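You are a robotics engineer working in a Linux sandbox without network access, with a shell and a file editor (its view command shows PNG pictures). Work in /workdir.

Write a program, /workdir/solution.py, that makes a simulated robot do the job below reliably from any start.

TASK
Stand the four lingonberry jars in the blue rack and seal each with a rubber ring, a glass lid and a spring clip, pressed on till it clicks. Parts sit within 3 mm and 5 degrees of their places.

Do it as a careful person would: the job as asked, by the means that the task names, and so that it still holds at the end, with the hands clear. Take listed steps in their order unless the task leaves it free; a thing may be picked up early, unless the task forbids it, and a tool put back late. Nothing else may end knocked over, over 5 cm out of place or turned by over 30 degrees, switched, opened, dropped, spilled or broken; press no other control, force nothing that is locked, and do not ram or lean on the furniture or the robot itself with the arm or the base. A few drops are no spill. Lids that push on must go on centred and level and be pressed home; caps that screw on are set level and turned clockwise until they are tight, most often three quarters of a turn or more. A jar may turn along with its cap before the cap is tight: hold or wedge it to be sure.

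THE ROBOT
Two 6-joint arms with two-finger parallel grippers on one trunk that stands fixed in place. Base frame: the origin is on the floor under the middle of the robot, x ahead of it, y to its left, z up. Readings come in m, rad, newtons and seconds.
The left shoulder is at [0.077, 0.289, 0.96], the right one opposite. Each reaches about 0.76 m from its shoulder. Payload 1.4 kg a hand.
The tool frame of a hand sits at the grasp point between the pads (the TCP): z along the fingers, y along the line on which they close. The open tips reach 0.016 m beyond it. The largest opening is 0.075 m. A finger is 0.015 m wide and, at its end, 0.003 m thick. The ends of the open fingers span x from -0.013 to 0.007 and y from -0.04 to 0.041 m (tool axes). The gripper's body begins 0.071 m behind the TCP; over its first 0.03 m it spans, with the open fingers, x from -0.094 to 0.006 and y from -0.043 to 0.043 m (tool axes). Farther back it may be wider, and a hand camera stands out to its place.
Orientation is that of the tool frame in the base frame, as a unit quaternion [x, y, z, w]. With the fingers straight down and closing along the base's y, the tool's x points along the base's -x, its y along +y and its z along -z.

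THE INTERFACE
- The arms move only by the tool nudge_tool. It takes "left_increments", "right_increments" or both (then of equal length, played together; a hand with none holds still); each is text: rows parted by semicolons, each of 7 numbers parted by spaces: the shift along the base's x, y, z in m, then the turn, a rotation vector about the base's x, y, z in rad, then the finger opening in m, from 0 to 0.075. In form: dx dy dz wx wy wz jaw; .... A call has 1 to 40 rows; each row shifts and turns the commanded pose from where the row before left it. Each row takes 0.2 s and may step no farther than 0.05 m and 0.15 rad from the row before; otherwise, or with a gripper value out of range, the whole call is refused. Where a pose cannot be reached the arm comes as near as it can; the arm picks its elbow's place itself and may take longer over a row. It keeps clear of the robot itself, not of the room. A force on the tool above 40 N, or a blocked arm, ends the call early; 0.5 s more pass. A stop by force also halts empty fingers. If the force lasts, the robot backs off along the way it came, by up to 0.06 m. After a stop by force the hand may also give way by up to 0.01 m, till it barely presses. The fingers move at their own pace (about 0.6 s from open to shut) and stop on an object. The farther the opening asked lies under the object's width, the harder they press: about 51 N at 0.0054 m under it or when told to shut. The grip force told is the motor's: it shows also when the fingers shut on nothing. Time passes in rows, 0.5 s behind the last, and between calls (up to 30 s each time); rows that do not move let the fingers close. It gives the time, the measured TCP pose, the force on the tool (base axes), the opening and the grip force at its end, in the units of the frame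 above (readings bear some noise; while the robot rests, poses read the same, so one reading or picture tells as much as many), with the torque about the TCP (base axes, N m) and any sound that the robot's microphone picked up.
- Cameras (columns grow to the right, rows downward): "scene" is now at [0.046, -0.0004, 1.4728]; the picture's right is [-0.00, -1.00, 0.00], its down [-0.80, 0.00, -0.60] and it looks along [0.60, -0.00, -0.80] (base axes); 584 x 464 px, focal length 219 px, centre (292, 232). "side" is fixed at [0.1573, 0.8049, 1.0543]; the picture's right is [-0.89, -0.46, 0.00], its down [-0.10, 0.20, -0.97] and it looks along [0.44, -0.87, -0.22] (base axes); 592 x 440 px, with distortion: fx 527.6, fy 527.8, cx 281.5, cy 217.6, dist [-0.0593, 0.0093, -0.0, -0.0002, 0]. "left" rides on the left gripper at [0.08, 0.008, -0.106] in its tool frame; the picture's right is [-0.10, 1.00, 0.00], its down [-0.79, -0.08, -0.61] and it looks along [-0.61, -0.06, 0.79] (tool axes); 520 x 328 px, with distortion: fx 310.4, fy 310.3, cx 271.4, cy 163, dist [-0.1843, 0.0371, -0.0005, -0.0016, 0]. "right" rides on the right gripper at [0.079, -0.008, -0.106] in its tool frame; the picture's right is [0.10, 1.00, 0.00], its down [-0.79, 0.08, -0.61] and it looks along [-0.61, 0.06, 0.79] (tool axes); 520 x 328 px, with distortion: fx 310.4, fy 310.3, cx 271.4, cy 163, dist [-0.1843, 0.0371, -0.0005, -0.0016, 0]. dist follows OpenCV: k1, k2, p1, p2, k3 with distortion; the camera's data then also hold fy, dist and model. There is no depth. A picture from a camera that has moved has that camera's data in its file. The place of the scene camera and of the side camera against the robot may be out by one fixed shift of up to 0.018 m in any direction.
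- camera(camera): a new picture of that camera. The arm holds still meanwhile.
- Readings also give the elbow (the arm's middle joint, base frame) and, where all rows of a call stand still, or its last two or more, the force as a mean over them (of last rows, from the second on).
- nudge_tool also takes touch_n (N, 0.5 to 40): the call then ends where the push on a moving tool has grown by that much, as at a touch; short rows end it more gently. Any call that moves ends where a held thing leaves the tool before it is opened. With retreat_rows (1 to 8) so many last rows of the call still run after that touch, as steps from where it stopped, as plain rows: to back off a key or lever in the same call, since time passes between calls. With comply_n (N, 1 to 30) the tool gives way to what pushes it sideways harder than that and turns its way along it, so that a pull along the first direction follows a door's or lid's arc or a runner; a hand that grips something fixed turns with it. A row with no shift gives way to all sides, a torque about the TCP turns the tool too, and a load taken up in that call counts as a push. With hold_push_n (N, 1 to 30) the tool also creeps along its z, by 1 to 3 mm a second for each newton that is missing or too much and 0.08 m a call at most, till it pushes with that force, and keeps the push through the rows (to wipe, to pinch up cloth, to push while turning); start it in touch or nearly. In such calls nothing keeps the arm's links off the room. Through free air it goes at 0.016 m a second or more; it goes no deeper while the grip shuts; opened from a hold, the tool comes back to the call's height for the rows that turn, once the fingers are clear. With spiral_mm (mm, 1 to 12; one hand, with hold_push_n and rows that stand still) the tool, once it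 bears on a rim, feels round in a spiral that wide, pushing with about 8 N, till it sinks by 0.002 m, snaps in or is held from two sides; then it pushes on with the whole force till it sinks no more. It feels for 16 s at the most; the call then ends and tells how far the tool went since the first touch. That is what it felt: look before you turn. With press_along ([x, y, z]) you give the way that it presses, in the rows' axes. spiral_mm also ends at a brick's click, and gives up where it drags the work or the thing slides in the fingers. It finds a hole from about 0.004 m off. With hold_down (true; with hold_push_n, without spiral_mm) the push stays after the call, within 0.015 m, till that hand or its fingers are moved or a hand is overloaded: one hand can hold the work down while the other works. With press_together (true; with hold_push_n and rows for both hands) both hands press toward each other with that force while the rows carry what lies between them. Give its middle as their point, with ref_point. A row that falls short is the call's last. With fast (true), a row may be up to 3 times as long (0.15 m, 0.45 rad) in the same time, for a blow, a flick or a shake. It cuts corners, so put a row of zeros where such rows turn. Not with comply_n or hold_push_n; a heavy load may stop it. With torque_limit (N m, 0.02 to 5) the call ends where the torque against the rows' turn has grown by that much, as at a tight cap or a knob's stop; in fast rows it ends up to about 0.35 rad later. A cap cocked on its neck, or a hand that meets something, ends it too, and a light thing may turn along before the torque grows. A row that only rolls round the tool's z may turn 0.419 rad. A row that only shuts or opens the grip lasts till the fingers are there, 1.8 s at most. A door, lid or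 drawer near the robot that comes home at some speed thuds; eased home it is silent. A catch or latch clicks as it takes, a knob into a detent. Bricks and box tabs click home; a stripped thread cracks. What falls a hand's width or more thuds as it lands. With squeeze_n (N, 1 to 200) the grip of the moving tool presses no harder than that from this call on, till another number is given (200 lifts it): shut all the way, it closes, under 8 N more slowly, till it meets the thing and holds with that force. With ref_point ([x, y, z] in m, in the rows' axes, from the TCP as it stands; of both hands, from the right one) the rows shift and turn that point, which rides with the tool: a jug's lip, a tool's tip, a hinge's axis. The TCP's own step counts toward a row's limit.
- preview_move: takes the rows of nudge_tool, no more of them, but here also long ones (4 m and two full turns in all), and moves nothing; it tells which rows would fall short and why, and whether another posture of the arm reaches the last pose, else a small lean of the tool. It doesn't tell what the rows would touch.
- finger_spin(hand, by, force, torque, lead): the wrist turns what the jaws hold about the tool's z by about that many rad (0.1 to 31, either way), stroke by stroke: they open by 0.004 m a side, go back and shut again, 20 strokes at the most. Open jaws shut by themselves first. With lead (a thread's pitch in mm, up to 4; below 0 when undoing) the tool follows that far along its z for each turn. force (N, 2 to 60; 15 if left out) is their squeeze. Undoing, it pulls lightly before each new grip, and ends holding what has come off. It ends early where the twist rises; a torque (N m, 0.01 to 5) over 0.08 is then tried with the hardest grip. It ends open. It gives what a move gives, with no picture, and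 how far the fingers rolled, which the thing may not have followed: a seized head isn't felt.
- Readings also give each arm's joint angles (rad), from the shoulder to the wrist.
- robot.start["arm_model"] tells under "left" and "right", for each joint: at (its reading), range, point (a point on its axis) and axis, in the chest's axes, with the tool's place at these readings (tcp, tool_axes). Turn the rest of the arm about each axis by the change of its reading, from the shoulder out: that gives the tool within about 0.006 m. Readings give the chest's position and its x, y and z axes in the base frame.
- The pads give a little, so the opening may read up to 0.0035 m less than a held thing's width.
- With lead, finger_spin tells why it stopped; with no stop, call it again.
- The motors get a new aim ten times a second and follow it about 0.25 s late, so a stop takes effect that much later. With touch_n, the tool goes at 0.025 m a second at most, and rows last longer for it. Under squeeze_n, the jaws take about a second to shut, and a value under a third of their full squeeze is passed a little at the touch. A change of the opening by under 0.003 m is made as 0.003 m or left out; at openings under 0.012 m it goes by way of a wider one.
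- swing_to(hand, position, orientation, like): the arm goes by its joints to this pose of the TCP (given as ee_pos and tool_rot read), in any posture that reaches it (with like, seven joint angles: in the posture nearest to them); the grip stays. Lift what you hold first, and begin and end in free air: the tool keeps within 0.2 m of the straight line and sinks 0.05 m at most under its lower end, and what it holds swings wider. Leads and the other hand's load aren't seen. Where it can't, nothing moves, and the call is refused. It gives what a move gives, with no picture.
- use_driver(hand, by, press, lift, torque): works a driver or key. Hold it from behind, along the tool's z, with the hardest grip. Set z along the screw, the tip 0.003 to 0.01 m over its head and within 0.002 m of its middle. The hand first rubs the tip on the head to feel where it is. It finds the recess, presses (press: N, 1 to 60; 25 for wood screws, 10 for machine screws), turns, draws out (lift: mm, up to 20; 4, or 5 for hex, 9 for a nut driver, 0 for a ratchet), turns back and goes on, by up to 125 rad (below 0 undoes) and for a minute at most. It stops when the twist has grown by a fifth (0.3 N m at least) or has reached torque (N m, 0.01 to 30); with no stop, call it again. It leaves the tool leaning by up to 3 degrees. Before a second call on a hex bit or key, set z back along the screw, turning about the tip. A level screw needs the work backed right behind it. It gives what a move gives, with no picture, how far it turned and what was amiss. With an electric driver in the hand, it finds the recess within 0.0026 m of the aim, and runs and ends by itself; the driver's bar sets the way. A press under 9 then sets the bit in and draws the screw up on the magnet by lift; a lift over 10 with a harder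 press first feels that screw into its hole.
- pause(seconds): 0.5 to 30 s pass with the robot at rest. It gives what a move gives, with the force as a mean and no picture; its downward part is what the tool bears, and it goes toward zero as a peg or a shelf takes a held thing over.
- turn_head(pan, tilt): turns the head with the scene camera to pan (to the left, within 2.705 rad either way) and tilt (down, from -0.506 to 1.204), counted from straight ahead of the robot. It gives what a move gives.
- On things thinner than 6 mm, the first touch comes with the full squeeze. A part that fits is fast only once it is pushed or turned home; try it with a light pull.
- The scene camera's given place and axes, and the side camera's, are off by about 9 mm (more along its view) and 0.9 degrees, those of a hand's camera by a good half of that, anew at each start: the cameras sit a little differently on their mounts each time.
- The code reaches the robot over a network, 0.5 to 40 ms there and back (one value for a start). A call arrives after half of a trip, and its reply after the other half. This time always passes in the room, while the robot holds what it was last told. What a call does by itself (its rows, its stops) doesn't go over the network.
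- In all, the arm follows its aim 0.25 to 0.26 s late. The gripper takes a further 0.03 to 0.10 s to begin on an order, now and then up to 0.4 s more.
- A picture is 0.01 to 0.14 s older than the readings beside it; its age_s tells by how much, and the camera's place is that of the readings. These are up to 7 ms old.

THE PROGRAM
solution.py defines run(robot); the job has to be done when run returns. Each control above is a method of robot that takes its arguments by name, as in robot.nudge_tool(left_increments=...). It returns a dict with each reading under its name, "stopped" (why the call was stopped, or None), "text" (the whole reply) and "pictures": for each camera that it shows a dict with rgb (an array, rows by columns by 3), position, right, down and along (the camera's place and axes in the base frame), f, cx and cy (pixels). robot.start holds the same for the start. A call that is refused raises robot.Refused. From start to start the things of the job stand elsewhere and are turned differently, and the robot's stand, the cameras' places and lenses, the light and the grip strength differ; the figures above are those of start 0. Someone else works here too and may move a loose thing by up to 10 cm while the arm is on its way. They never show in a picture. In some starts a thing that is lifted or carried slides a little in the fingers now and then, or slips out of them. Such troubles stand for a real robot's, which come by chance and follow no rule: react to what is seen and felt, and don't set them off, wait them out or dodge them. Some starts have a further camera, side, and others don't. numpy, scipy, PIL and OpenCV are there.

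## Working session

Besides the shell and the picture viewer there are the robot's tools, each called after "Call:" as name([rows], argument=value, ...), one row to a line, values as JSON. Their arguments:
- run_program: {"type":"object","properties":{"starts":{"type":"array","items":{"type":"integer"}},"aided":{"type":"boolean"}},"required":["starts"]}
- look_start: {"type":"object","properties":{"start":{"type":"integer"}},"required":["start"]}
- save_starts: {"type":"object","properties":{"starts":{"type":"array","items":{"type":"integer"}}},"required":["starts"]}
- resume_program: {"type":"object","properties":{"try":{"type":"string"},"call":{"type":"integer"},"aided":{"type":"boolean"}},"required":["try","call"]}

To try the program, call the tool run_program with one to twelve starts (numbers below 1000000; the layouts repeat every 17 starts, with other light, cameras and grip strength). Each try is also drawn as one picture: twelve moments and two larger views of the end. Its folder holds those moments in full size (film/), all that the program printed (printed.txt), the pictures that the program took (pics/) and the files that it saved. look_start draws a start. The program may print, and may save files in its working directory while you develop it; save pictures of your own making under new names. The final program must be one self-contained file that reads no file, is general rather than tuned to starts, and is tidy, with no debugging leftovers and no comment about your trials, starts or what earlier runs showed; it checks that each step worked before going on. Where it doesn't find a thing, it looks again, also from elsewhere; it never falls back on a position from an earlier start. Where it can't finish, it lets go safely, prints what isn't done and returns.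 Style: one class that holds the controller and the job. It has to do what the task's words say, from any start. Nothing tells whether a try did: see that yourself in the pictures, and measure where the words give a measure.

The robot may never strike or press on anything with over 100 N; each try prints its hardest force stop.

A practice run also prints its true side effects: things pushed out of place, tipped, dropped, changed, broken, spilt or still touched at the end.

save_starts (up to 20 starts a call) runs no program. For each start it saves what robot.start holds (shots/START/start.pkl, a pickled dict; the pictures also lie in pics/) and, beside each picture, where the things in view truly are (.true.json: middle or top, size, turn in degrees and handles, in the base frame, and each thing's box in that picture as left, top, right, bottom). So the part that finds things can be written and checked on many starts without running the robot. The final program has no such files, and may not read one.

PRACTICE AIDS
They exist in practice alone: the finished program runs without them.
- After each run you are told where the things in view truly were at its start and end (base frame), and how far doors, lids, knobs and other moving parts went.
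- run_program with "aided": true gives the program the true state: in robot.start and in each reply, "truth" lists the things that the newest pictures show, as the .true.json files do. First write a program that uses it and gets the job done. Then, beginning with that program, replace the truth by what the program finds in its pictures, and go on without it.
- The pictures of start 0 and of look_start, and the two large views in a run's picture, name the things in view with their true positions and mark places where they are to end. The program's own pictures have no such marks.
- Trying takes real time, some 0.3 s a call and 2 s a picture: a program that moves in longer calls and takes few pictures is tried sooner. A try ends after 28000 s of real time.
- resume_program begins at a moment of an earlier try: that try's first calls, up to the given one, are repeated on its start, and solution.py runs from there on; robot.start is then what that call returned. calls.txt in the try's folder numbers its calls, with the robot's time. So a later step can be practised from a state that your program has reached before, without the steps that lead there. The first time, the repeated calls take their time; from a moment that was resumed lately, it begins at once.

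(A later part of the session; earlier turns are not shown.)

```bash
cd /workdir && cat src/b_vis.py
```

```text
# ---------------------------------------------------------------- finding things

def blue_disc(view, near, within):
    """The middle of the blue patch that best matches the rack's plate, or None. Cameras differ in how blue it shows."""
    tones, options = blueness(cv2.GaussianBlur(view.rgb, (0, 0), 1)), []
    for least in (0.2, 0.1, 0.0, -0.1):
        blue = cv2.morphologyEx(((tones > least) & (view.hidden == 0)).astype(np.uint8), cv2.MORPH_OPEN, np.ones((3, 3)))
        for pixels in blobs(cv2.morphologyEx(blue, cv2.MORPH_CLOSE, np.ones((5, 5))), 400):
            rim = on_level(view, cv2.convexHull(pixels.astype(np.int32))[:, 0], PLATE)[:, :2].astype(np.float32)
            middle, radius = cv2.minEnclosingCircle(rim / MM)
            middle = np.r_[np.array(middle) * MM, PLATE]
            mismatch = abs(radius * MM / PLATE_RADIUS - 1) + abs(cv2.contourArea(rim) / (np.pi * PLATE_RADIUS ** 2) - 1)
            if apart(middle, near) < within and mismatch < 0.7 and np.median(tones[pixels[:, 1], pixels[:, 0]]) > 0.15:
                options.append((mismatch + apart(middle, near), middle))
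    return min(options, key=lambda option: option[0])[1] if options else None


def find_rack(view, near):
    """The full pose of the empty rack in a picture whose own pose is still rough, or None."""
    middle = blue_disc(view, near, 0.15)
    if middle is None:
        return None
    plate = align([view], plate_outline, middle, np.eye(3), [0.02] * 3 + [0.05, 0.05, 0.001], (20, 12, 8, 5))
    rims = np.vstack([well + circle(24, (RIM_INNER + RIM_OUTER) / 2, RIM_HEIGHT) for well in well_places()])
    blurred = blueness(cv2.GaussianBlur(view.rgb, (0, 0), 2))
    frames = [plate.frame @ turn(UP * yaw) for yaw in np.arange(-45, 45, 3) * DEG]
    frame = min(frames, key=lambda frame: sample(blurred, project(view, plate.position + rims @ frame.T)).mean())
    found = align([view], lambda eye: rack_outline(eye, blueness), plate.position, frame, [0.02] * 3 + [0.1] * 3,
                  (10, 7, 5, 3, 2, 2))
    return found if found.fit > 0.55 and found.seen > 150 else None


def edge_field(view):
    """For each pixel, the direction of its edge as a doubled angle, scaled from 0 (no edge) to 1 (a clear one)."""
    if not hasattr(view, "field"):
        levels = np.log(view.rgb + 15)
        grey = levels.mean(2, keepdims=True)
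        bands = np.dstack([cv2.GaussianBlur(grey, (0, 0), 0.8), 2 * cv2.GaussianBlur(levels - grey, (0, 0), 1.1)])
        across, down = cv2.Sobel(bands, -1, 1, 0), cv2.Sobel(bands, -1, 0, 1)
        power = (across ** 2 + down ** 2).sum(2)
        field = np.dstack([(across ** 2 - down ** 2).sum(2), 2 * (across * down).sum(2)])
        view.field = field / (power + 3 * np.median(power[view.hidden == 0]) + 1e-4)[..., None]
    return view.field * (view.hidden == 0)[..., None]


def template(view, outline, position, frame):
    """A body's outline in a picture: its pixels, and what the edge field should be there."""
    curves = outline((view.origin - position) @ frame)
    points, tangents = np.vstack([curve[0] for curve in curves]), np.vstack([curve[1] for curve in curves])
    pixels = project(view, position + points @ frame.T)
    along = unit(project(view, position + (points + 1e-4 * unit(tangents)) @ frame.T) - pixels)
    return pixels, np.stack([along[:, 1] ** 2 - along[:, 0] ** 2, -2 * along[:, 0] * along[:, 1]], 1)


def agreement(views, outline, position, frame):
    """How well the pictures' edges run along a body's outline: about 0 by chance, 1 at best."""
    total, count = 0.0, 0.0
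    for view in views:
        pixels, wanted = template(view, outline, position, frame)
        seen = in_sight(view, pixels)
        total += (sample(edge_field(view), pixels) * wanted)[seen].sum()
        count += seen.sum() + 0.3 * (~seen).sum()
    return total / count


def slide_over(view, outline, poses, radius):
    """Shifts the outline of each pose over the picture. Gives (agreement, position, frame) at its best shift, best first."""
    pad = 200
    field = cv2.copyMakeBorder(cv2.GaussianBlur(edge_field(view), (0, 0), 1), pad, pad, pad, pad, cv2.BORDER_CONSTANT)
    found = []
    for position, frame in poses:
        middle = position + frame[:, 2] * 0.02
        reach = int(min(radius * view.focal[0] / np.linalg.norm(middle - view.origin), 80)) + 1
        pixels, wanted = template(view, outline, position, frame)
        scores = np.zeros((2 * reach + 1, 2 * reach + 1), np.float32)
        for (column, row), weights in zip(pixels.round().astype(int) + pad - reach, wanted.astype(np.float32)):
            patch = field[max(row, 0):row + len(scores), max(column, 0):column + len(scores)]
            if patch.shape[:2] == scores.shape:
                scores += patch @ weights
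        shift = np.array(np.unravel_index(scores.argmax(), scores.shape))[::-1] - reach
        moved = on_level(view, project(view, middle) + shift, middle[2]) - middle
        found.append((scores.max() / len(pixels), position + moved, frame))
    return sorted(found, key=lambda option: -option[0])


def resting_poses(kind, place):
    """The ways in which a part may rest near this place: level, astride a board's edge, or on its side."""
    place = flat(place)
    if kind == "ring":
        return ([(place + UP * height, np.eye(3)) for height in (ON_PUCK, BOARD, TABLE)]
                + [(place + UP * ON_PUCK, turn(axis * tilt * DEG)) for tilt in (14, 30) for axis in circle(tilt // 2)])
    lean = {"jar": 14, "lid": 17, "clip": 12}[kind] * DEG
    stances = [(place + UP * height, np.eye(3)) for height in (BOARD, TABLE)]
    stances += [(place + UP * (TABLE + 0.007), turn(axis * lean)) for axis in circle(8 if kind == "lid" else 6)]
    if kind == "clip":
        return [(position, frame @ turn(UP * yaw)) for position, frame in stances for yaw in np.arange(0, 120, 10) * DEG]
    if kind == "jar":
        stances = [(place + UP * position[2] - flat(frame[:, 2]) * 0.06, frame) for position, frame in stances]
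        stances += [(place + UP * (height + 0.027) - flat(axis) * 0.036, tilt_to(unit(axis + UP * 0.04)))
                    for axis in circle(30) for height in (TABLE, BOARD)]
    return stances


def seated_poses(kind, seat):
    """The ways in which a part may lie on a jar."""
    if kind == "clip":
        return [(seat + UP * rise, turn(UP * yaw)) for rise in (0, 0.008) for yaw in np.arange(0, 120, 10) * DEG]
    return [(seat, np.eye(3))] + [(seat + UP * 0.005, turn(axis * tilt * DEG)) for tilt in (12, 26) for axis in circle(tilt // 2)]


def tilt_of(frame):
    return angle_between(UP, frame[:, 2])


def is_level(frame):
    return tilt_of(frame) < 6 * DEG


def levelled(frame):
    return tilt_to(frame[:, 2]).T @ frame


def top_of(thing):
    return thing.position + thing.frame[:, 2] * PARTS[thing.kind].top


def middle_of(thing):
    return thing.position + thing.frame @ BODY[thing.kind].mean(0) if is_lying(thing) else top_of(thing)


def is_lying(thing):
    return thing.kind == "jar" and thing.frame[2, 2] < 0.5


def is_on_peg(thing):
    return thing.kind == "ring" and bool(abs(thing.position[2] - ON_PUCK) < 0.008)


def is_stuck(thing):
    """Whether a ring sits on its peg so that no finger gets inside it."""
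    return is_on_peg(thing) and (tilt_of(thing.frame) < HANG - 10 * DEG or thing.missed)


def peg_of(ring):
    return flat(ring.position) - flat(ring.frame[:, 2]) * HANG_SHIFT / np.sin(HANG) + UP * ON_PUCK


def hanging(peg, low):
    """The pose of a ring that hangs aslant on this peg, with its low side in this direction."""
    return peg + low * HANG_SHIFT, turn(np.cross(UP, low) * HANG)


def points_of(thing):
    return thing.position + BODY[thing.kind] @ thing.frame.T


def fit_part(views, kind, position, frame, spread, outline=None):
    """Aligns a part's outline and scores how well it fits."""
    outline = outline or OUTLINE[kind]
    found = align(views, outline, position, frame, spread, (4, 3, 2, 2))
    found.kind, found.score = kind, np.sqrt(max(agreement(views, outline, found.position, found.frame), 0) * found.fit)
    return found


def locate(view, kind, poses, radius, tries=5):
    """The best fit of a part among these poses, each shifted by up to `radius`. A level one is preferred."""
    ranked = slide_over(view, OUTLINE[kind], poses, radius)
    level = [option for option in ranked[tries:] if is_level(option[2])]
    options = [fit_part([view], kind, position, frame, [0.005] * 3 + [0.1] * 3 if frame[2, 2] > 0.5 else ON_ITS_SIDE)
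               for _, position, frame in ranked[:tries] + level[:1]]
    return max(options, key=lambda found: found.score + 0.05 * is_level(found.frame)
               - 0.15 * (kind == "ring" and tilt_of(found.frame) > HANG + 5 * DEG))


def at_rest(views, found, heights):
    """Fits a level part again, knowing that it stands at one of these heights."""
    height = min(heights, key=lambda height: abs(height - found.position[2]))
    if not is_level(found.frame) or abs(height - found.position[2]) > 0.008:
        return found
    top, eye, rise = top_of(found), views[-1].origin, PARTS[found.kind].top
    position = eye + (top - eye) * (height + rise - eye[2]) / (top[2] - eye[2]) - UP * rise
    return fit_part(views, found.kind, position, levelled(found.frame), [0.005, 0.005, 0.0003, 0.003, 0.003, 0.1])


def has_colour(view, found):
    """Whether a jar's fruit and a ring's wall show red, and a lid green, where the fit has them."""
    def red(points, percentile):
        pixels = project(view, found.position + points @ found.frame.T)
        values = redness(sample(view.rgb, pixels))[in_sight(view, pixels)]
        return np.percentile(values, percentile) if len(values) > 8 else np.nan

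    if found.kind == "jar":
        return red(cylinder(0.012, 0.055, 0.066), 85) > 0.5
    if found.kind == "ring":
        wall, hole = red(circle(24, WALL, RING[2]), 30), red(circle(24, 0.012, RING[2]), 50)
        return wall > 0.5 and (wall > hole + 0.25 or found.position[2] > PARTS["ring"].seat - 0.015)
    return found.kind == "clip" or red(circle(24, 0.0255, LID[2]), 40) < 0.12


def is_credible(view, found):
    return found.score > PARTS[found.kind].sure and has_colour(view, found)


def from_above(view, height):
    """The picture as a map of the table at this height, 2 mm to a cell: the cells' places, colours, and which are seen."""
    places = np.dstack([*np.meshgrid(np.arange(0.15, 0.8, 0.002), np.arange(-0.7, 0.7, 0.002), indexing="ij")])
    places = np.dstack([places, np.full(places.shape[:2], height)])
    pixels = project(view, places)
    offsets = places - view.origin
    facing = (unit(offsets) @ view.axes[:, 2] > 0.6) & (unit(offsets)[..., 2] < -0.55)
    return places, sample(view.rgb, pixels), in_sight(view, pixels) & facing


def well_shown(view):
    """Which places of the table a picture shows from above, near enough, and with room for a part round them."""
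    offsets = SPOTS - view.origin
    whole = np.all([in_sight(view, project(view, SPOTS + shift)) for shift in circle(6, 0.03, 0.015)], 0)
    return whole & (unit(offsets)[..., 2] < -0.6) & (unit(offsets) @ view.axes[:, 2] > 0.65) & (np.linalg.norm(offsets, axis=2) < 0.52)


def band_mean(values, seen, inner, outer):
    """The mean of a map's seen cells between two distances, in mm, from each cell."""
    distance = 2 * np.hypot(*np.mgrid[-25:26, -25:26])
    band = ((distance >= inner) & (distance <= outer)).astype(np.float32)
    weight = cv2.filter2D(seen.astype(np.float32), -1, band)
    return cv2.filter2D((values * seen).astype(np.float32), -1, band) / np.maximum(weight, 1)


def clip_likeness(colours, seen):
    """How well a map's edges form a clip's hub and three arms round each cell."""
    field = edge_field(Record(rgb=colours, hidden=(~seen).astype(np.uint8)))
    above = Record(origin=UP * 10, axes=np.array([Y, X, -UP]).T, focal=np.full(2, 5000.0), centre=np.full(2, 20.0),
                   lens=np.zeros(5))
    best = np.zeros(seen.shape, np.float32)
    for yaw in np.arange(0, 120, 10) * DEG:
        pixels, wanted = template(above, clip_outline, np.zeros(3), turn(UP * yaw))
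        top = (np.abs(np.linalg.norm(pixels - 20, axis=1) - 9.5) < 4.3)
        kernel = np.zeros((41, 41, 2), np.float32)
        np.add.at(kernel, tuple(pixels[top].round().astype(int).T[::-1]), wanted[top] / top.sum())
        best = np.maximum(best, sum(cv2.filter2D(field[..., i], -1, kernel[..., i]) for i in (0, 1)))
    return best


def suspects(view, kind):
    """The places on the table that look most like a part of this kind."""
    places, colours, seen = from_above(view, {"jar": 0.795, "ring": 0.765, "lid": 0.757, "clip": 0.772}[kind])
    if not seen.any():
        return []
    red = np.clip(redness(colours), -0.15, 1.1)
    if kind == "jar":
        likeness = band_mean(red, seen, 0, 15) - band_mean(red, seen, 38, 50) - 0.25
    elif kind == "ring":
        likeness = band_mean(red, seen, 22, 28) - np.maximum(band_mean(red, seen, 0, 17), band_mean(red, seen, 33, 39)) - 0.12
    elif kind == "lid":
        likeness = band_mean(red, seen, 32, 40) - band_mean(red, seen, 0, 26) - 0.02
        likeness *= band_mean(blueness(colours), seen, 0, 26) < 0.35
    else:
        likeness = clip_likeness(colours, seen) - 0.2
    likeness = likeness * seen
    peaks = (likeness > 0) & (likeness == cv2.dilate(likeness, np.ones((35, 35))))
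    return list(places[peaks][np.argsort(-likeness[peaks])])
```

```bash
cd /workdir && cat src/c_arm.py
```

```text
# ---------------------------------------------------------------- the controller and the job

class Preserver:
    def __init__(self, robot):
        self.robot = robot
        self.reading = robot.start
        self.heard = ""
        self.stage = None
        self.rack = None
        self.rack_sightings = []
        self.things = []
        self.pegs = []
        self.unseen = np.zeros(SPOTS.shape[:2])
        self.surveys = 0
        self.wells = [Record(place=place, stack=[], failures=0) for place in well_places()]
        self.arms = [self.make_arm("left", 1), self.make_arm("right", -1)]

    def make_arm(self, name, side):
        arm = Record(name=name, side=side, flaws=np.zeros(15), bias=np.zeros(6), jaw=OPEN, load=None, parked=False)
        position, frame = arm.command = arm.aim = self.measured(arm)
        view = arm.blank = make_view(self.robot.start["pictures"][name])
        arm.mount = (view.origin - position) @ frame, frame.T @ view.axes
        return arm

    # ------------------------------------------------------------ moving

    def measured(self, arm):
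        return np.array(self.reading[arm.name + "_ee_pos"]), from_quaternion(self.reading[arm.name + "_tool_rot"])

    def joints(self, arm):
        return inverse(arm.side, *self.measured(arm))[0]

    def pose(self, arm):
        """Where the tool truly is, as far as the arm's flaws are known."""
        return true_pose(arm.side, self.joints(arm), arm.flaws)

    def opening(self, arm):
        return self.reading[arm.name + "_gripper_width"]

    def motor_angles(self, arm, position, frame):
        q = inverse(arm.side, position - arm.flaws[12:], frame)[0]
        return q - joint_errors(arm.side, q, arm.flaws)

    def slack(self, arm, position, frame):
        """How far, in about rad, a pose lies within the arm's reach; below zero it lies outside."""
        q, stretch = inverse(arm.side, position - arm.flaws[12:], frame)
        q = q - joint_errors(arm.side, q, arm.flaws)
        to_stretch = min(q[2], np.pi) - FOREARM_BEND - 0.3 if stretch > 0 else -1
        return min(np.min(q - JOINT_LOW) - 0.04, np.min(JOINT_HIGH - q) - 0.04, to_stretch)

    def send(self, arm, targets, jaws=None, **options):
        """Plays one row for each set of motor angles. Tells whether all of them ran."""
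        rows, arm.parked = [], False
        position, frame = arm.command
        for q, jaw in zip(targets, jaws or [arm.jaw] * len(targets)):
            new_position, new_frame = forward(arm.side, q)
            step = np.r_[new_position - position, turn_between(frame, new_frame)]
            parts = int(max(np.linalg.norm(step[:3]) / 0.049, np.linalg.norm(step[3:]) / 0.148)) + 1
            rows += [" ".join(f"{value:.6f}" for value in (*step / parts, jaw))] * parts
            position, frame, arm.jaw = new_position, new_frame, jaw
        for first in range(0, len(rows), 40):
            self.reading = self.robot.nudge_tool(**{arm.name + "_increments": ";".join(rows[first:first + 40])}, **options)
            self.heard += "".join(line for line in self.reading["text"].splitlines() if line.startswith("heard"))
            if self.reading["stopped"] or "out of reach" in self.reading["text"]:
                arm.command, arm.aim = self.measured(arm), self.pose(arm)
                return False
        arm.command = position, frame
        return True

    def grip(self, arm, jaw, force=200):
        return self.send(arm, [inverse(arm.side, *arm.command)[0]], [jaw], squeeze_n=force)

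    def line(self, arm, position, frame, step):
        """Motor angles along the straight line from the present aim to a new one."""
        start, start_frame = arm.aim
        rotation = turn_between(start_frame, frame)
        count = int(max(np.linalg.norm(position - start) / step, np.linalg.norm(rotation) / 0.08)) + 1
        arm.aim = position, frame
        return [self.motor_angles(arm, start + (position - start) * share, turn(rotation * share) @ start_frame)
                for share in np.arange(1, count + 1) / count]

    def glide(self, arm, position, frame=None, step=0.005, fade=FADE):
        """A precise straight move. A small dither keeps the joints from sticking, and fades out at the end."""
        path = self.line(arm, position, arm.aim[1] if frame is None else frame, step)
        shake, sizes = dither(arm.side, path[-1]), (1.15,) * len(path) + fade + (0,)
        path += path[-1:] * (len(sizes) - len(path))
        return self.send(arm, [q + arm.bias + shake * size * (-1) ** i for i, (q, size) in enumerate(zip(path, sizes))])

    def pushed(self, arm, path):
        """The path from the present reading, with each moving joint led by its dead band."""
        lead = np.abs(dither(arm.side, path[0])) * np.clip((path[-1] - path[0]) / 0.002, -1, 1)
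        return [q + arm.bias + 0.8 * lead for q in path[1:]]

    def slide(self, arm, shift, step=0.015):
        """A smooth straight move without dither."""
        start = self.motor_angles(arm, *arm.aim)
        return self.send(arm, self.pushed(arm, [start] + self.line(arm, arm.aim[0] + shift, arm.aim[1], step)))

    def slide_to(self, arm, position, frame):
        """A quick straight move."""
        return self.send(arm, [q + arm.bias for q in self.line(arm, position, frame, 0.025)])

    def sweep(self, arm, poses):
        """Motor angles through these poses, even in the joints and short enough for one row each."""
        corners = [self.motor_angles(arm, *pose) for pose in poses]
        path = []
        for first, second in zip(corners, corners[1:]):
            (start, start_frame), (end, end_frame) = forward(arm.side, first), forward(arm.side, second)
            count = int(max(np.linalg.norm(end - start) / 0.035, np.linalg.norm(turn_between(start_frame, end_frame)) / 0.13,
                            np.abs(second - first).max() / 0.13)) + 1
            path += [first + (second - first) * i / count for i in range(1, count + 1)]
        return path

    def raised(self, arm, pose, height):
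        """The pose lifted to at least this height, and drawn toward the arm's own circle as far as needed."""
        position, frame = pose
        position = flat(position) + UP * max(position[2], height)
        outward = unit(flat(position - shoulder(arm.side)))
        inward = outward * np.sign(apart(position, shoulder(arm.side)) - 0.3)
        for back in np.arange(0, 0.15, 0.01):
            if self.slack(arm, position - inward * back, frame) > 0:
                return position - inward * back, frame
        return pose

    def travel(self, arm, position, frame):
        """A quick move through free air, as low as the things on the table allow."""
        start, goal = arm.aim, (position, frame)
        obstacles = self.obstacles()
        wanted = min([0.025] + [self.room(arm, *pose, obstacles) - 0.002 for pose in (start, goal)])
        options = []
        for height in np.arange(min(start[0][2], position[2]), 1.01, 0.015).tolist() + [1.01]:
            corners = [start, self.raised(arm, start, height), self.raised(arm, goal, height), goal]
            path = self.sweep(arm, corners)
            poses = [true_pose(arm.side, q, arm.flaws) for q in path]
            room = min(self.room(arm, *pose, obstacles)
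                       - min(0.025, wanted + 0.5 * min(apart(pose[0], start[0]), apart(pose[0], position)))
                       for pose in poses)
            options.append((room, path))
            if room >= 0:
                break
        arm.aim = goal
        path = max(options, key=lambda option: option[0])[1]
        return self.send(arm, [q + arm.bias for q in path])

    def park(self, arm):
        position = np.array([0.27, 0.46 * arm.side, 0.99])
        arm.parked = arm.parked or self.travel(arm, position, hand_frame(bearing(arm.side, position), 0))

    def make_way(self, arm):
        """Parks the other arm."""
        self.park(self.arms[arm.side > 0])

    def holds(self, arm):
        if arm.load is None:
            return False
        narrowest, widest = PARTS[arm.load.thing.kind].widths
        return narrowest < self.opening(arm) < widest

    def check(self, arm, done=True):
        """Gives up the present move if the load is gone or the arm was stopped."""
        if arm.load and not self.holds(arm):
            raise RuntimeError(f"the {arm.load.thing.kind} is not in the hand")
        if not done:
            raise RuntimeError(f"the arm was stopped: {self.reading['stopped'] or 'out of reach'}")

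    def steady(self, arm, position, frame, tolerance=0.001):
        """Glides to a pose in free air until the readings agree with it. What is left between them is made up for in
        later moves."""
        for _ in range(3):
            self.check(arm, self.glide(arm, position, frame, 0.008))
            lag = self.motor_angles(arm, position, frame) - self.joints(arm)
            arm.bias = np.clip(arm.bias + 0.8 * lag, -0.04, 0.04)
            if np.linalg.norm((self.pose(arm)[0] - position) * (1, 1, 0.6)) < tolerance:
                break

    def rise(self, arm, height):
        """Lifts the hand straight up, drawing it in where the arm would not reach."""
        self.check(arm, self.slide(arm, UP * 0.02, 0.012))
        position = self.raised(arm, arm.aim, arm.aim[0][2] + height - 0.02)[0]
        self.check(arm, self.slide(arm, position - arm.aim[0], 0.02))

    # ------------------------------------------------------------ room for the hand

    def obstacles(self, *without):
        """Upright cylinders (x, y, radius, top) that the hand has to keep clear of, save these things and their pegs."""
        found = [(*shoulder(arm.side)[:2], 0.065, 1.05) for arm in self.arms]
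        if self.rack and all(apart(thing.position, self.rack.position) > PLATE_RADIUS for thing in without):
            found.append((*self.rack.position[:2], PLATE_RADIUS, PLATE + 0.034))
        found += [(*peg[:2], 0.024, ON_PUCK + 0.005) for peg in self.pegs
                  if not any(is_on_peg(thing) and apart(thing.position, peg) < 0.03 for thing in without)]
        without += tuple(arm.load.thing for arm in self.arms if arm.load)
        for thing in self.things:
            if not any(thing is other for other in without):
                points = points_of(thing)
                middle = points.mean(0)
                found.append((*middle[:2], np.linalg.norm((points - middle)[:, :2], axis=1).max(), points[:, 2].max()))
        return np.array(found)

    def room(self, arm, position, frame, obstacles, opening=None):
        """The least gap to the obstacles, the boards and the robot's base plate: of the hand as it is, with its load,
        or of the bare hand at a given opening."""
        points = [HAND] + finger_points(arm.jaw if opening is None else opening)
        if arm.load and opening is None:
            points.append(arm.load.position + BODY[arm.load.thing.kind] @ arm.load.frame.T)
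        points = position + np.vstack(points) @ frame.T
        beside = np.linalg.norm(points[:, None, :2] - obstacles[:, :2], axis=2) - obstacles[:, 2]
        gaps = np.maximum(beside, points[:, 2:] - obstacles[:, 3])
        return min(gaps.min(), np.maximum(points[:, 0] - BASE_FRONT, points[:, 2] - BASE_TOP).min(),
                   points[:len(HAND), 2].min() - BOARD)

    # ------------------------------------------------------------ looking

    def picture(self, arm):
        """A picture of the hand's camera, placed in the room by the arm's true pose."""
        view = make_view(self.robot.camera(camera=arm.name)["pictures"][arm.name])
        view.joints, view.opening = self.joints(arm), self.opening(arm)
        return self.placed(arm, view)

    def placed(self, arm, view):
        position, frame = view.tool = true_pose(arm.side, view.joints, arm.flaws)
        view.origin, view.axes = position + frame @ arm.mount[0], frame @ arm.mount[1]
        view.hidden = np.zeros_like(view.hidden)
        for points in finger_points(view.opening) + [PALM]:
            paint(view.hidden, view, position + points @ frame.T)
        view.hidden = cv2.dilate(view.hidden, np.ones((9, 9), np.uint8))
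        return view

    def masked(self, arm, view, things=()):
        """The picture without the hand's load and these things."""
        hidden = np.zeros_like(view.hidden)
        for thing in things:
            paint(hidden, view, points_of(thing))
        for piece in PIECES[arm.load.thing.kind] if arm.load else ():
            paint(hidden, view, view.tool[0] + (arm.load.position + piece @ arm.load.frame.T) @ view.tool[1].T)
        return changed(view, hidden=view.hidden | cv2.dilate(hidden, np.ones((5, 5), np.uint8)))

    def toward(self, arm, view, place):
        """The picture without the load and the things that stand between the camera and a place."""
        return self.masked(arm, view, [thing for thing in self.things if apart(thing.position, place) > 0.045
                                       and apart(thing.position, view.origin) < apart(place, view.origin)
                                       and not (arm.load and thing is arm.load.thing)])

    def look_near(self, arm, position, frame, points):
        """Takes a picture of some points from near a pose and turned like it, so that the arm's errors are the same."""
        obstacles, options = self.obstacles(), []
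        for shift in product((0, 0.04), (0, -0.04, 0.04, -0.075, 0.075), (-0.065, -0.1, -0.135), (0, 0.035)):
            look = self.raised(arm, (position + frame @ shift[:3] + UP * shift[3], frame), 0)
            if self.slack(arm, *look) > 0:
                view = self.placed(arm, changed(arm.blank, joints=self.motor_angles(arm, *look), opening=arm.jaw))
                view = self.toward(arm, view, points.mean(0))
                options.append((8 * np.linalg.norm(look[0] - position) - 2.5 * in_sight(view, project(view, points)).mean()
                                - 100 * min(self.room(arm, *look, obstacles), 0.022), look))
        if not options:
            raise RuntimeError("there is no place to look from")
        look = min(options, key=lambda option: option[0])[1]
        self.check(arm, self.travel(arm, *look))
        self.steady(arm, *look, np.inf)
        return self.picture(arm)

    def vantage(self, arm, target, distance, yaw, lean):
        """The pose from which the target shows above the fingertips in the hand's picture."""
        frame = hand_frame(bearing(arm.side, target) + yaw, lean)
        origin, axes = arm.mount
        return target - frame @ (origin + distance * unit(axes[:, 2] - 0.22 * axes[:, 1])), frame

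    def look_at(self, arm, target, distance, yaw=0.0, lean=0.0, lowest=0.86):
        """Takes a picture of a place, from as near to the wished yaw and lean as the arm can get."""
        self.make_way(arm)
        options = []
        obstacles = self.obstacles()
        for more_yaw in np.arange(-90, 91, 15) * DEG:
            for more_lean in np.arange(-30, 41, 5) * DEG:
                for farther in (0, 0.03, 0.06, 0.1):
                    position, frame = self.vantage(arm, target, distance + farther, yaw + more_yaw, lean + more_lean)
                    cost = abs(more_yaw) + 2 * abs(more_lean) + 8 * farther
                    if position[2] >= lowest and self.slack(arm, position, frame) > 0:
                        options.append((cost, position, frame))
        for _, position, frame in sorted(options, key=lambda option: option[0]):
            eye = position + frame @ arm.mount[0]
            edge = eye[0] + (target[0] - 0.05 - eye[0]) * max(eye[2] - BASE_TOP, 0) / (eye[2] - target[2])
            if edge > BASE_FRONT and self.room(arm, position, frame, obstacles) > 0.03:
                self.travel(arm, position, frame)
                self.grip(arm, arm.jaw)
                return self.picture(arm)
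        return None

    # ------------------------------------------------------------ calibration

    def find_fingers(self, arm, views):
        """Finds how the camera truly sits on the hand, from where the open fingers show."""
        view = changed(views[0], rgb=np.max([view.rgb for view in views], 0), origin=arm.mount[0], axes=arm.mount[1],
                       hidden=np.zeros_like(views[0].hidden))
        found = align([view], finger_outline(OPEN), np.zeros(3), np.eye(3), [0.008] * 6, (40, 30, 20, 14, 8, 5, 3, 2, 2))
        if found.fit > 0.6:
            arm.mount = (view.origin - found.position) @ found.frame, found.frame.T @ view.axes
        return found.fit > 0.6

    def calibrate(self):
        """Fits both arms' flaws, and the rack's place, to all sightings of the rack."""
        def rack_pose(x):
            return np.array([x[30], x[31], PLATE]), turn(UP * x[32])

        def residual(x):
            rack, rack_frame = rack_pose(x)
            errors = []
            for arm, q, offset, relative in self.rack_sightings:
                position, frame = true_pose(arm.side, q, x[:15] if arm.side > 0 else x[15:30])
                camera = frame @ arm.mount[1]
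                seen = turn(UP * round(turn_between(camera @ relative, rack_frame)[2] / (np.pi / 2)) * np.pi / 2)
                seen = seen @ camera @ relative
                errors += [(position + frame @ arm.mount[0] + camera @ offset - rack) / MM,
                           np.cross(rack_frame.T, seen.T).sum(0) / 2 / 0.004]
            return np.concatenate(errors)

        spread = np.r_[np.tile([0.03] * 6 + [0.05] * 6 + [0.005] * 3, 2), 1, 1, 1]
        x = np.r_[self.arms[0].flaws, self.arms[1].flaws, self.rack.position[:2], turn_between(np.eye(3), self.rack.frame)[2]]
        for scale in (30, 5, 1, 1):
            x = solve(residual, x, spread, scale, 1)
        self.rack.position, self.rack.frame = rack_pose(x)
        for arm, flaws in zip(self.arms, (x[:15], x[15:30])):
            aim = self.motor_angles(arm, *arm.aim)
            arm.flaws = flaws
            arm.aim = true_pose(arm.side, aim, flaws)

    def learn_arm(self, arm):
        """Looks at the rack from several postures to learn how far the arm truly lies from its readings."""
        fingers_found, views, count = False, [], 0
        postures = [(0, 0, 0.33), (45, -10, 0.3), (-45, 10, 0.3), (0, 25, 0.33), (0, -15, 0.3), (20, 10, 0.36), (-20, 0, 0.36),
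                    (30, -15, 0.4), (-30, 15, 0.4), (60, 10, 0.33), (-60, -10, 0.33)]
        for yaw, lean, distance in postures:
            view = self.look_at(arm, self.rack.position, distance, yaw * DEG, lean * DEG, 0.88 if count else 0.92)
            if view is None:
                continue
            views.append(view)
            if len(views) <= 3 or not fingers_found:
                fingers_found = self.find_fingers(arm, views)
            found = find_rack(self.placed(arm, view), self.rack.position)
            if found:
                if not self.rack_sightings:
                    self.rack.frame = turn(UP * turn_between(np.eye(3), found.frame)[2])
                self.rack_sightings.append((arm, view.joints, (found.position - view.origin) @ view.axes,
                                            view.axes.T @ found.frame))
                self.calibrate()
                count += 1
            if count >= 4 and fingers_found:
                return
        if count < 2 or not fingers_found:
            raise RuntimeError(f"the {arm.name} hand's camera doesn't show the rack and the fingers well enough")

    def spot_rack(self):
        """Finds the rack's rough place with the head's camera."""
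        for pan, tilt in ((0, 1.05), (0.3, 1.2), (-0.3, 1.2), (0, 0.85)):
            self.reading = self.robot.turn_head(pan=pan, tilt=tilt)
            middle = blue_disc(make_view(self.robot.camera(camera="scene")["pictures"]["scene"]), X * 0.4, 0.45)
            if middle is not None:
                self.rack = Record(position=middle, frame=np.eye(3))
                return
        raise RuntimeError("the rack can't be seen")
```

```bash
cd /workdir && cat src/d_find.py src/d_plan.py
```

```text
    # ------------------------------------------------------------ knowing where things are

    def loose(self, kind):
        return [thing for thing in self.things if thing.kind == kind and thing.well is None]

    def forget(self, thing):
        self.things = [other for other in self.things if other is not thing]

    def fitted(self):
        return [thing for well in self.wells for thing in well.stack]

    def on_rack(self, place):
        return apart(place, self.rack.position) < PLATE_RADIUS + 0.01

    def notice(self, arm, view):
        """Adds the loose parts that a picture shows to those already known. On the rack, where much looks like a part,
        only the kind that is being fitted is looked for."""
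        view = self.masked(arm, view, self.fitted())
        self.unseen[well_shown(view)] *= 0.1
        for kind in ("ring", "lid", "jar", "clip"):
            if sum(thing.kind == kind for thing in self.fitted()) == len(self.wells):
                continue
            for place in suspects(view, kind)[:8]:
                pixel = project(view, place)
                rivals = [thing for thing in self.things if thing.kind != kind and thing.score > PARTS[thing.kind].sure + 0.1]
                if (self.on_rack(place) and kind != self.stage) or any(
                        apart(on_level(view, pixel, top_of(thing)[2]), top_of(thing)) < 0.03 for thing in rivals):
                    continue
                found = locate(view, kind, resting_poses(kind, place), 0.03 if kind == "jar" else 0.012, 4)
                if is_credible(view, found) and TABLE - 0.02 < found.position[2] < TABLE + 0.045:
                    if kind == "ring" and not self.on_rack(place):
                        found.position = on_level(view, project(view, found.position), ON_PUCK)
                    self.remember(found)

    def remember(self, found):
        """Of two sightings in one place, the surer one stands."""
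        def margin(thing):
            return thing.score - PARTS[thing.kind].sure

        same = [thing for thing in self.things
                if apart(top_of(thing), top_of(found)) < (0.045 if thing.kind == found.kind else 0.025)]
        if all(thing.well is None and margin(found) > margin(thing) for thing in same):
            for thing in same:
                self.forget(thing)
            self.things.append(changed(found, well=None, tried=[], missed=False, clicked=False))
            self.update(self.things[-1], found)

    def update(self, thing, found):
        thing.position, thing.frame, thing.score = found.position, found.frame, found.score
        if thing.kind == "ring":
            self.pegs = [peg for peg in self.pegs if apart(peg, thing.position) > 0.04] + [peg_of(thing)] * is_on_peg(thing)

    def sight_again(self, arm, view, thing, radius):
        """Fits a loose part near where it is known to be. Tells whether it is there."""
        view = self.toward(arm, view, thing.position)
        found = locate(view, thing.kind, [(thing.position, thing.frame)] + resting_poses(thing.kind, middle_of(thing)), radius)
        if is_credible(view, found):
            self.update(thing, at_rest([view], found, (TABLE, BOARD, ON_PUCK) if thing.kind == "ring" else (TABLE, BOARD)))
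        return is_credible(view, found)

    def expect(self, place, reach):
        """Marks the table round a place as worth searching."""
        self.unseen += np.exp(-(np.linalg.norm((SPOTS - place)[..., :2], axis=2) / reach) ** 2)

    def lose(self, thing):
        """Gives up a part's known place, and looks for it round there."""
        self.forget(thing)
        self.expect(middle_of(thing), 0.11)
        self.search([thing.kind], 3)

    def survey(self):
        """Looks at that part of the table where an unknown part is most likely to lie, each time from another side."""
        likely = cv2.GaussianBlur(self.unseen, (0, 0), 2, borderType=cv2.BORDER_CONSTANT)
        spot = SPOTS.reshape(-1, 3)[likely.argmax()]
        arm = min(self.arms, key=lambda arm: apart(spot, shoulder(arm.side)) + bool(arm.load))
        self.surveys += 1
        self.unseen[np.linalg.norm(SPOTS - spot, axis=2) < 0.08] *= 0.7
        target = np.maximum(spot - 0.03 * unit(flat(spot - shoulder(arm.side))), (0.25, -1, 0))
        view = self.look_at(arm, target, 0.36, (0, 15, -15)[self.surveys % 3] * DEG, -15 * DEG, 0.9)
        if view:
            self.notice(arm, view)

    def look_for(self, arm, thing):
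        """Looks at a loose part from above, and tells whether it is there. If not, the table round its place is searched."""
        view = self.look_at(arm, middle_of(thing), 0.25, 0, -10 * DEG)
        if view and self.sight_again(arm, view, thing, 0.025):
            return True
        self.lose(thing)
        return False

    def search(self, kinds, looks):
        """Looks round until there is a part of these kinds for each well, or this many pictures are taken."""
        for _ in range(looks):
            if any(sum(thing.kind == kind for thing in self.things) < len(self.wells) for kind in kinds):
                self.survey()

    def seat(self, well, kind):
        return flat(self.rack.position + self.rack.frame @ well.place) + UP * PARTS[kind].seat

    def move_rack(self, position, frame):
        """Takes the rack, and what stands in it, to be at this pose."""
        self.rack.position, self.rack.frame = flat(position) + UP * PLATE, levelled(frame)
        for well in self.wells:
            for thing in well.stack:
                thing.position = self.seat(well, thing.kind)

    def sight_rack(self, arm, view):
        """Fits the rack near where it is known to stand, or gives None."""
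        view = self.masked(arm, view, self.fitted())
        _, position, frame = slide_over(view, rack_outline, [(self.rack.position, self.rack.frame)], 0.015)[0]
        found = align([view], rack_outline, position, frame, UPRIGHT, (6, 4, 3, 2, 2))
        return found if found.fit > 0.6 and found.seen > 35 else None

    def sight_jar(self, arm, view, well):
        """Fits the jar in a well, with what is already on it, or gives None."""
        outline, seat = stack_outline(max(len(well.stack), 1)), self.seat(well, "jar")
        view = self.toward(arm, view, seat)
        guess = slide_over(view, outline, [(seat, np.eye(3))], 0.02)[0][1]
        found = fit_part([view], "jar", guess, np.eye(3), [0.005, 0.005, 0.0005, 0.003, 0.003, 0.001], outline)
        return found if found.score > PARTS["jar"].shown + 5 * apart(found.position, seat) else None

    def whole_outline(self, eye):
        """The outline of the rack with whatever stands in it."""
        curves = rack_outline(eye)
        for well in self.wells:
            place = well.place + UP * (PARTS["jar"].seat - PLATE)
            if well.stack:
                curves += [(points + place, *rest) for points, *rest in stack_outline(len(well.stack))(eye - place)]
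        return curves

    def sight_moved_rack(self, view):
        """Fits the rack and its jars anywhere near where they were, or gives None."""
        poses = [(self.rack.position + (x, y, 0), self.rack.frame @ turn(UP * yaw))
                 for x, y, yaw in product((-0.07, 0, 0.07), (-0.07, 0, 0.07), np.arange(-40, 41, 5) * DEG)]
        options = []
        for _, position, frame in slide_over(view, self.whole_outline, poses, 0.045)[:4]:
            poses = [(position, frame @ turn(UP * yaw)) for yaw in np.arange(-6, 7, 1.5) * DEG]
            options.append(slide_over(view, self.whole_outline, poses, 0.012)[0])
        found = align([view], self.whole_outline, *max(options, key=lambda option: option[0])[1:], UPRIGHT, (4, 3, 2, 2))
        return found if agreement([view], self.whole_outline, found.position, found.frame) > 0.3 else None

    def find_rack_again(self):
        """Finds the rack anew, as it may have been moved. A free hand does the looking."""
        arm = min(self.arms, key=lambda arm: 2 * bool(arm.load) + arm.parked)
        for distance, yaw in ((0.38, 0), (0.42, 35), (0.42, -35)):
            view = self.look_at(arm, self.rack.position, distance, yaw * DEG, -10 * DEG, 0.94)
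            found = view and self.sight_moved_rack(view)
            if found:
                self.move_rack(found.position, found.frame)
                return True
        return False

    # ------------------------------------------------------------ planning

    def pose_cost(self, arm, position, frame, obstacles, opening):
        """How awkward a tool pose is: near the arm's limits, near other things, or near the card behind the rack."""
        slack = min(self.slack(arm, position, frame), self.slack(arm, position + UP * 0.025, frame))
        if slack < 0:
            return np.inf
        cramp = max(0.02 - self.room(arm, position, frame, obstacles, opening), 0)
        tips = position + np.vstack([points[5:8] for points in finger_points(opening)]) @ frame.T
        body = position + HAND @ frame.T
        behind = np.max(body[:, 0] - 0.2 * (body[:, 2] - TABLE)) - max(self.rack.position[0] + 0.14, position[0] + 0.03)
        return (max(1 - slack / 0.2, 0) ** 2 + (cramp / 0.01) ** 2 + 100 * max(cramp - 0.018, 0) / 0.01
                + (max(TABLE - 0.004 - tips[:, 2].min(), 0) / 0.002) ** 2 + (max(behind, 0) / 0.03) ** 2)

    def best_yaw(self, arm, place, pose_at, obstacles, opening, dislike=lambda yaw: 0):
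        """The least cost of the pose `pose_at(yaw)` near this place, and its yaw."""
        best = (np.inf, 0.0)
        if apart(place, shoulder(arm.side)) < 0.72:
            for offset in sorted(np.arange(-120, 121, 15) * DEG, key=abs):
                yaw = bearing(arm.side, place) + offset
                cost = 0.5 * offset ** 2 + dislike(yaw)
                if cost < best[0]:
                    best = min(best, (cost + self.pose_cost(arm, *pose_at(yaw), obstacles, opening), yaw))
        return best

    def take_pose(self, thing, yaw, lean, side):
        """The grasp on a part. A ring that is stuck on its peg is taken as it will hang once it has been loosened."""
        position, frame = hanging(peg_of(thing), -side * across(yaw)) if is_stuck(thing) else (thing.position, thing.frame)
        return grasp_pose(PARTS[thing.kind].tips, position, frame[:, 2], yaw, lean, side)

    def take_options(self, arm, thing):
        """For each way to hold a part, the cost and the yaw of the best grasp. Yaws already tried cost more."""
        if is_lying(thing):
            return [(self.lying_grasp(arm, thing)[0], 0.0)] * len(LEANS)

        def dislike(yaw, side):
            cost = sum(max(np.cos(2 * (yaw - old)), 0) for old in thing.tried)
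            if side and not is_level(thing.frame) and not is_stuck(thing):
                below_top = 1 + side * across(yaw) @ unit(flat(thing.frame[:, 2]))
                cost += 8 * below_top ** 2 + 100 * (below_top > 0.55)
            return cost

        obstacles = self.obstacles(thing, *self.beneath(thing))
        return [self.best_yaw(arm, thing.position, lambda yaw: self.take_pose(thing, yaw, lean, side), obstacles,
                              PARTS[thing.kind].approach, lambda yaw: dislike(yaw, side))
                for side, lean in product(PARTS[thing.kind].sides, LEANS)]

    def beneath(self, thing):
        return [other for other in self.fitted() if apart(other.position, thing.position) < 0.03]

    def in_the_way(self, kind, well):
        return [thing for thing in self.loose(kind) if apart(middle_of(thing), self.seat(well, kind)) < 0.06]

    def put_options(self, arm, kind, well):
        part, seat = PARTS[kind], self.seat(well, kind)
        obstacles = self.obstacles(*well.stack, *self.in_the_way(kind, well))
        return [self.best_yaw(arm, seat, lambda yaw: grasp_pose(part.tips, seat, UP, yaw, lean, side), obstacles, part.approach)
                for side, lean in product(part.sides, LEANS)]

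    def best_move(self, arm, thing, well, takes, puts):
        blocked = any(other is not thing for other in self.in_the_way(thing.kind, well))
        moves = [Record(arm=arm, thing=thing, well=well, yaw=take[1], lean=lean, side=side,
                        cost=min(take[0] + put[0] + ((lean - 8 * DEG) / (20 * DEG)) ** 2 + 1e4 * blocked, 1e4))
                 for take, put, (side, lean) in zip(takes, puts, product(PARTS[thing.kind].sides, LEANS))]
        return min(moves, key=lambda move: move.cost)

    def next_move(self, kind, wells):
        """Shares the loose parts of a kind out among these wells, and gives the move that should come first."""
        things = sorted(self.loose(kind), key=lambda thing: 0.05 * len(thing.tried) - thing.score - self.on_rack(thing.position))
        things = things[:len(wells)]
        puts = [[self.put_options(arm, kind, well) for arm in self.arms] for well in wells]
        moves = []
        for thing in things:
            takes = [self.take_options(arm, thing) for arm in self.arms]
            moves.append([min((self.best_move(arm, thing, well, *options) for arm, *options in zip(self.arms, takes, put)),
                              key=lambda move: move.cost) for well, put in zip(wells, puts)])
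        shares = [[row[i] for row, i in zip(moves, order)] for order in permutations(range(len(wells)), len(things))]
        share = [move for move in min(shares, key=lambda share: sum(move.cost for move in share)) if move.cost < AWKWARD]
        return min(share, default=None, key=lambda move: 2 * move.arm.parked + 0.3 * move.cost + 0.4 * len(move.thing.tried)
                   - 8 * apart(self.seat(move.well, kind), shoulder(move.arm.side)))

    def lying_grasp(self, arm, jar):
        """The cost and the pose of the best grasp across the flange of a jar that lies on its side."""
        axis, obstacles, best = jar.frame[:, 2], self.obstacles(jar), (np.inf, None)
        options = [((lean / (25 * DEG)) ** 2 + (roll / (15 * DEG)) ** 2 + (skew / (8 * DEG)) ** 2,
                    turn(axis * roll) @ hand_frame(np.arctan2(axis[1], axis[0]) + way + skew, lean))
                   for way in (0, np.pi) for skew in np.array([-16, -8, 0, 8, 16]) * DEG
                   for lean in np.arange(-30, 46, 7.5) * DEG for roll in np.arange(-30, 31, 6) * DEG]
        for cost, frame in sorted(options, key=lambda option: option[0]):
            if cost < best[0]:
                pose = top_of(jar) - frame @ PIVOT, frame
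                best = min(best, (cost + self.pose_cost(arm, *pose, obstacles, OPEN), pose), key=lambda option: option[0])
        return best

    def pinch_pose(self, arms, place, tips, along, obstacles):
        """The best arm and pose for a pinch across something round, as nearly as may be along this direction."""
        options = []
        for arm, lean in product(arms, LEANS):
            cost, yaw = self.best_yaw(arm, place, lambda yaw: grasp_pose(tips, place, UP, yaw, lean), obstacles, OPEN,
                                      lambda yaw: 8 * (1 - (across(yaw) @ along) ** 2))
            options.append((cost + (lean / (20 * DEG)) ** 2 + arm.parked, arm, *grasp_pose(tips, place, UP, yaw, lean)))
        cost, arm, position, frame = min(options, key=lambda option: option[0])
        if cost > AWKWARD:
            raise RuntimeError("there is no good way to pinch the ring")
        return arm, position, frame

    def put_pose(self, arm, seat, yaw):
        """The tool pose that holds the load level on this seat."""
        frame = turn(UP * yaw) @ FINGERS_DOWN @ tilt_to(-arm.load.frame[:, 2]).T
        return seat - frame @ arm.load.position, frame

    def put_cost(self, arm, seat, obstacles):
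        """The least cost of holding the load level on this seat, and the yaw for it."""
        return self.best_yaw(arm, seat, lambda yaw: self.put_pose(arm, seat, yaw), obstacles, PARTS[arm.load.thing.kind].approach)
```

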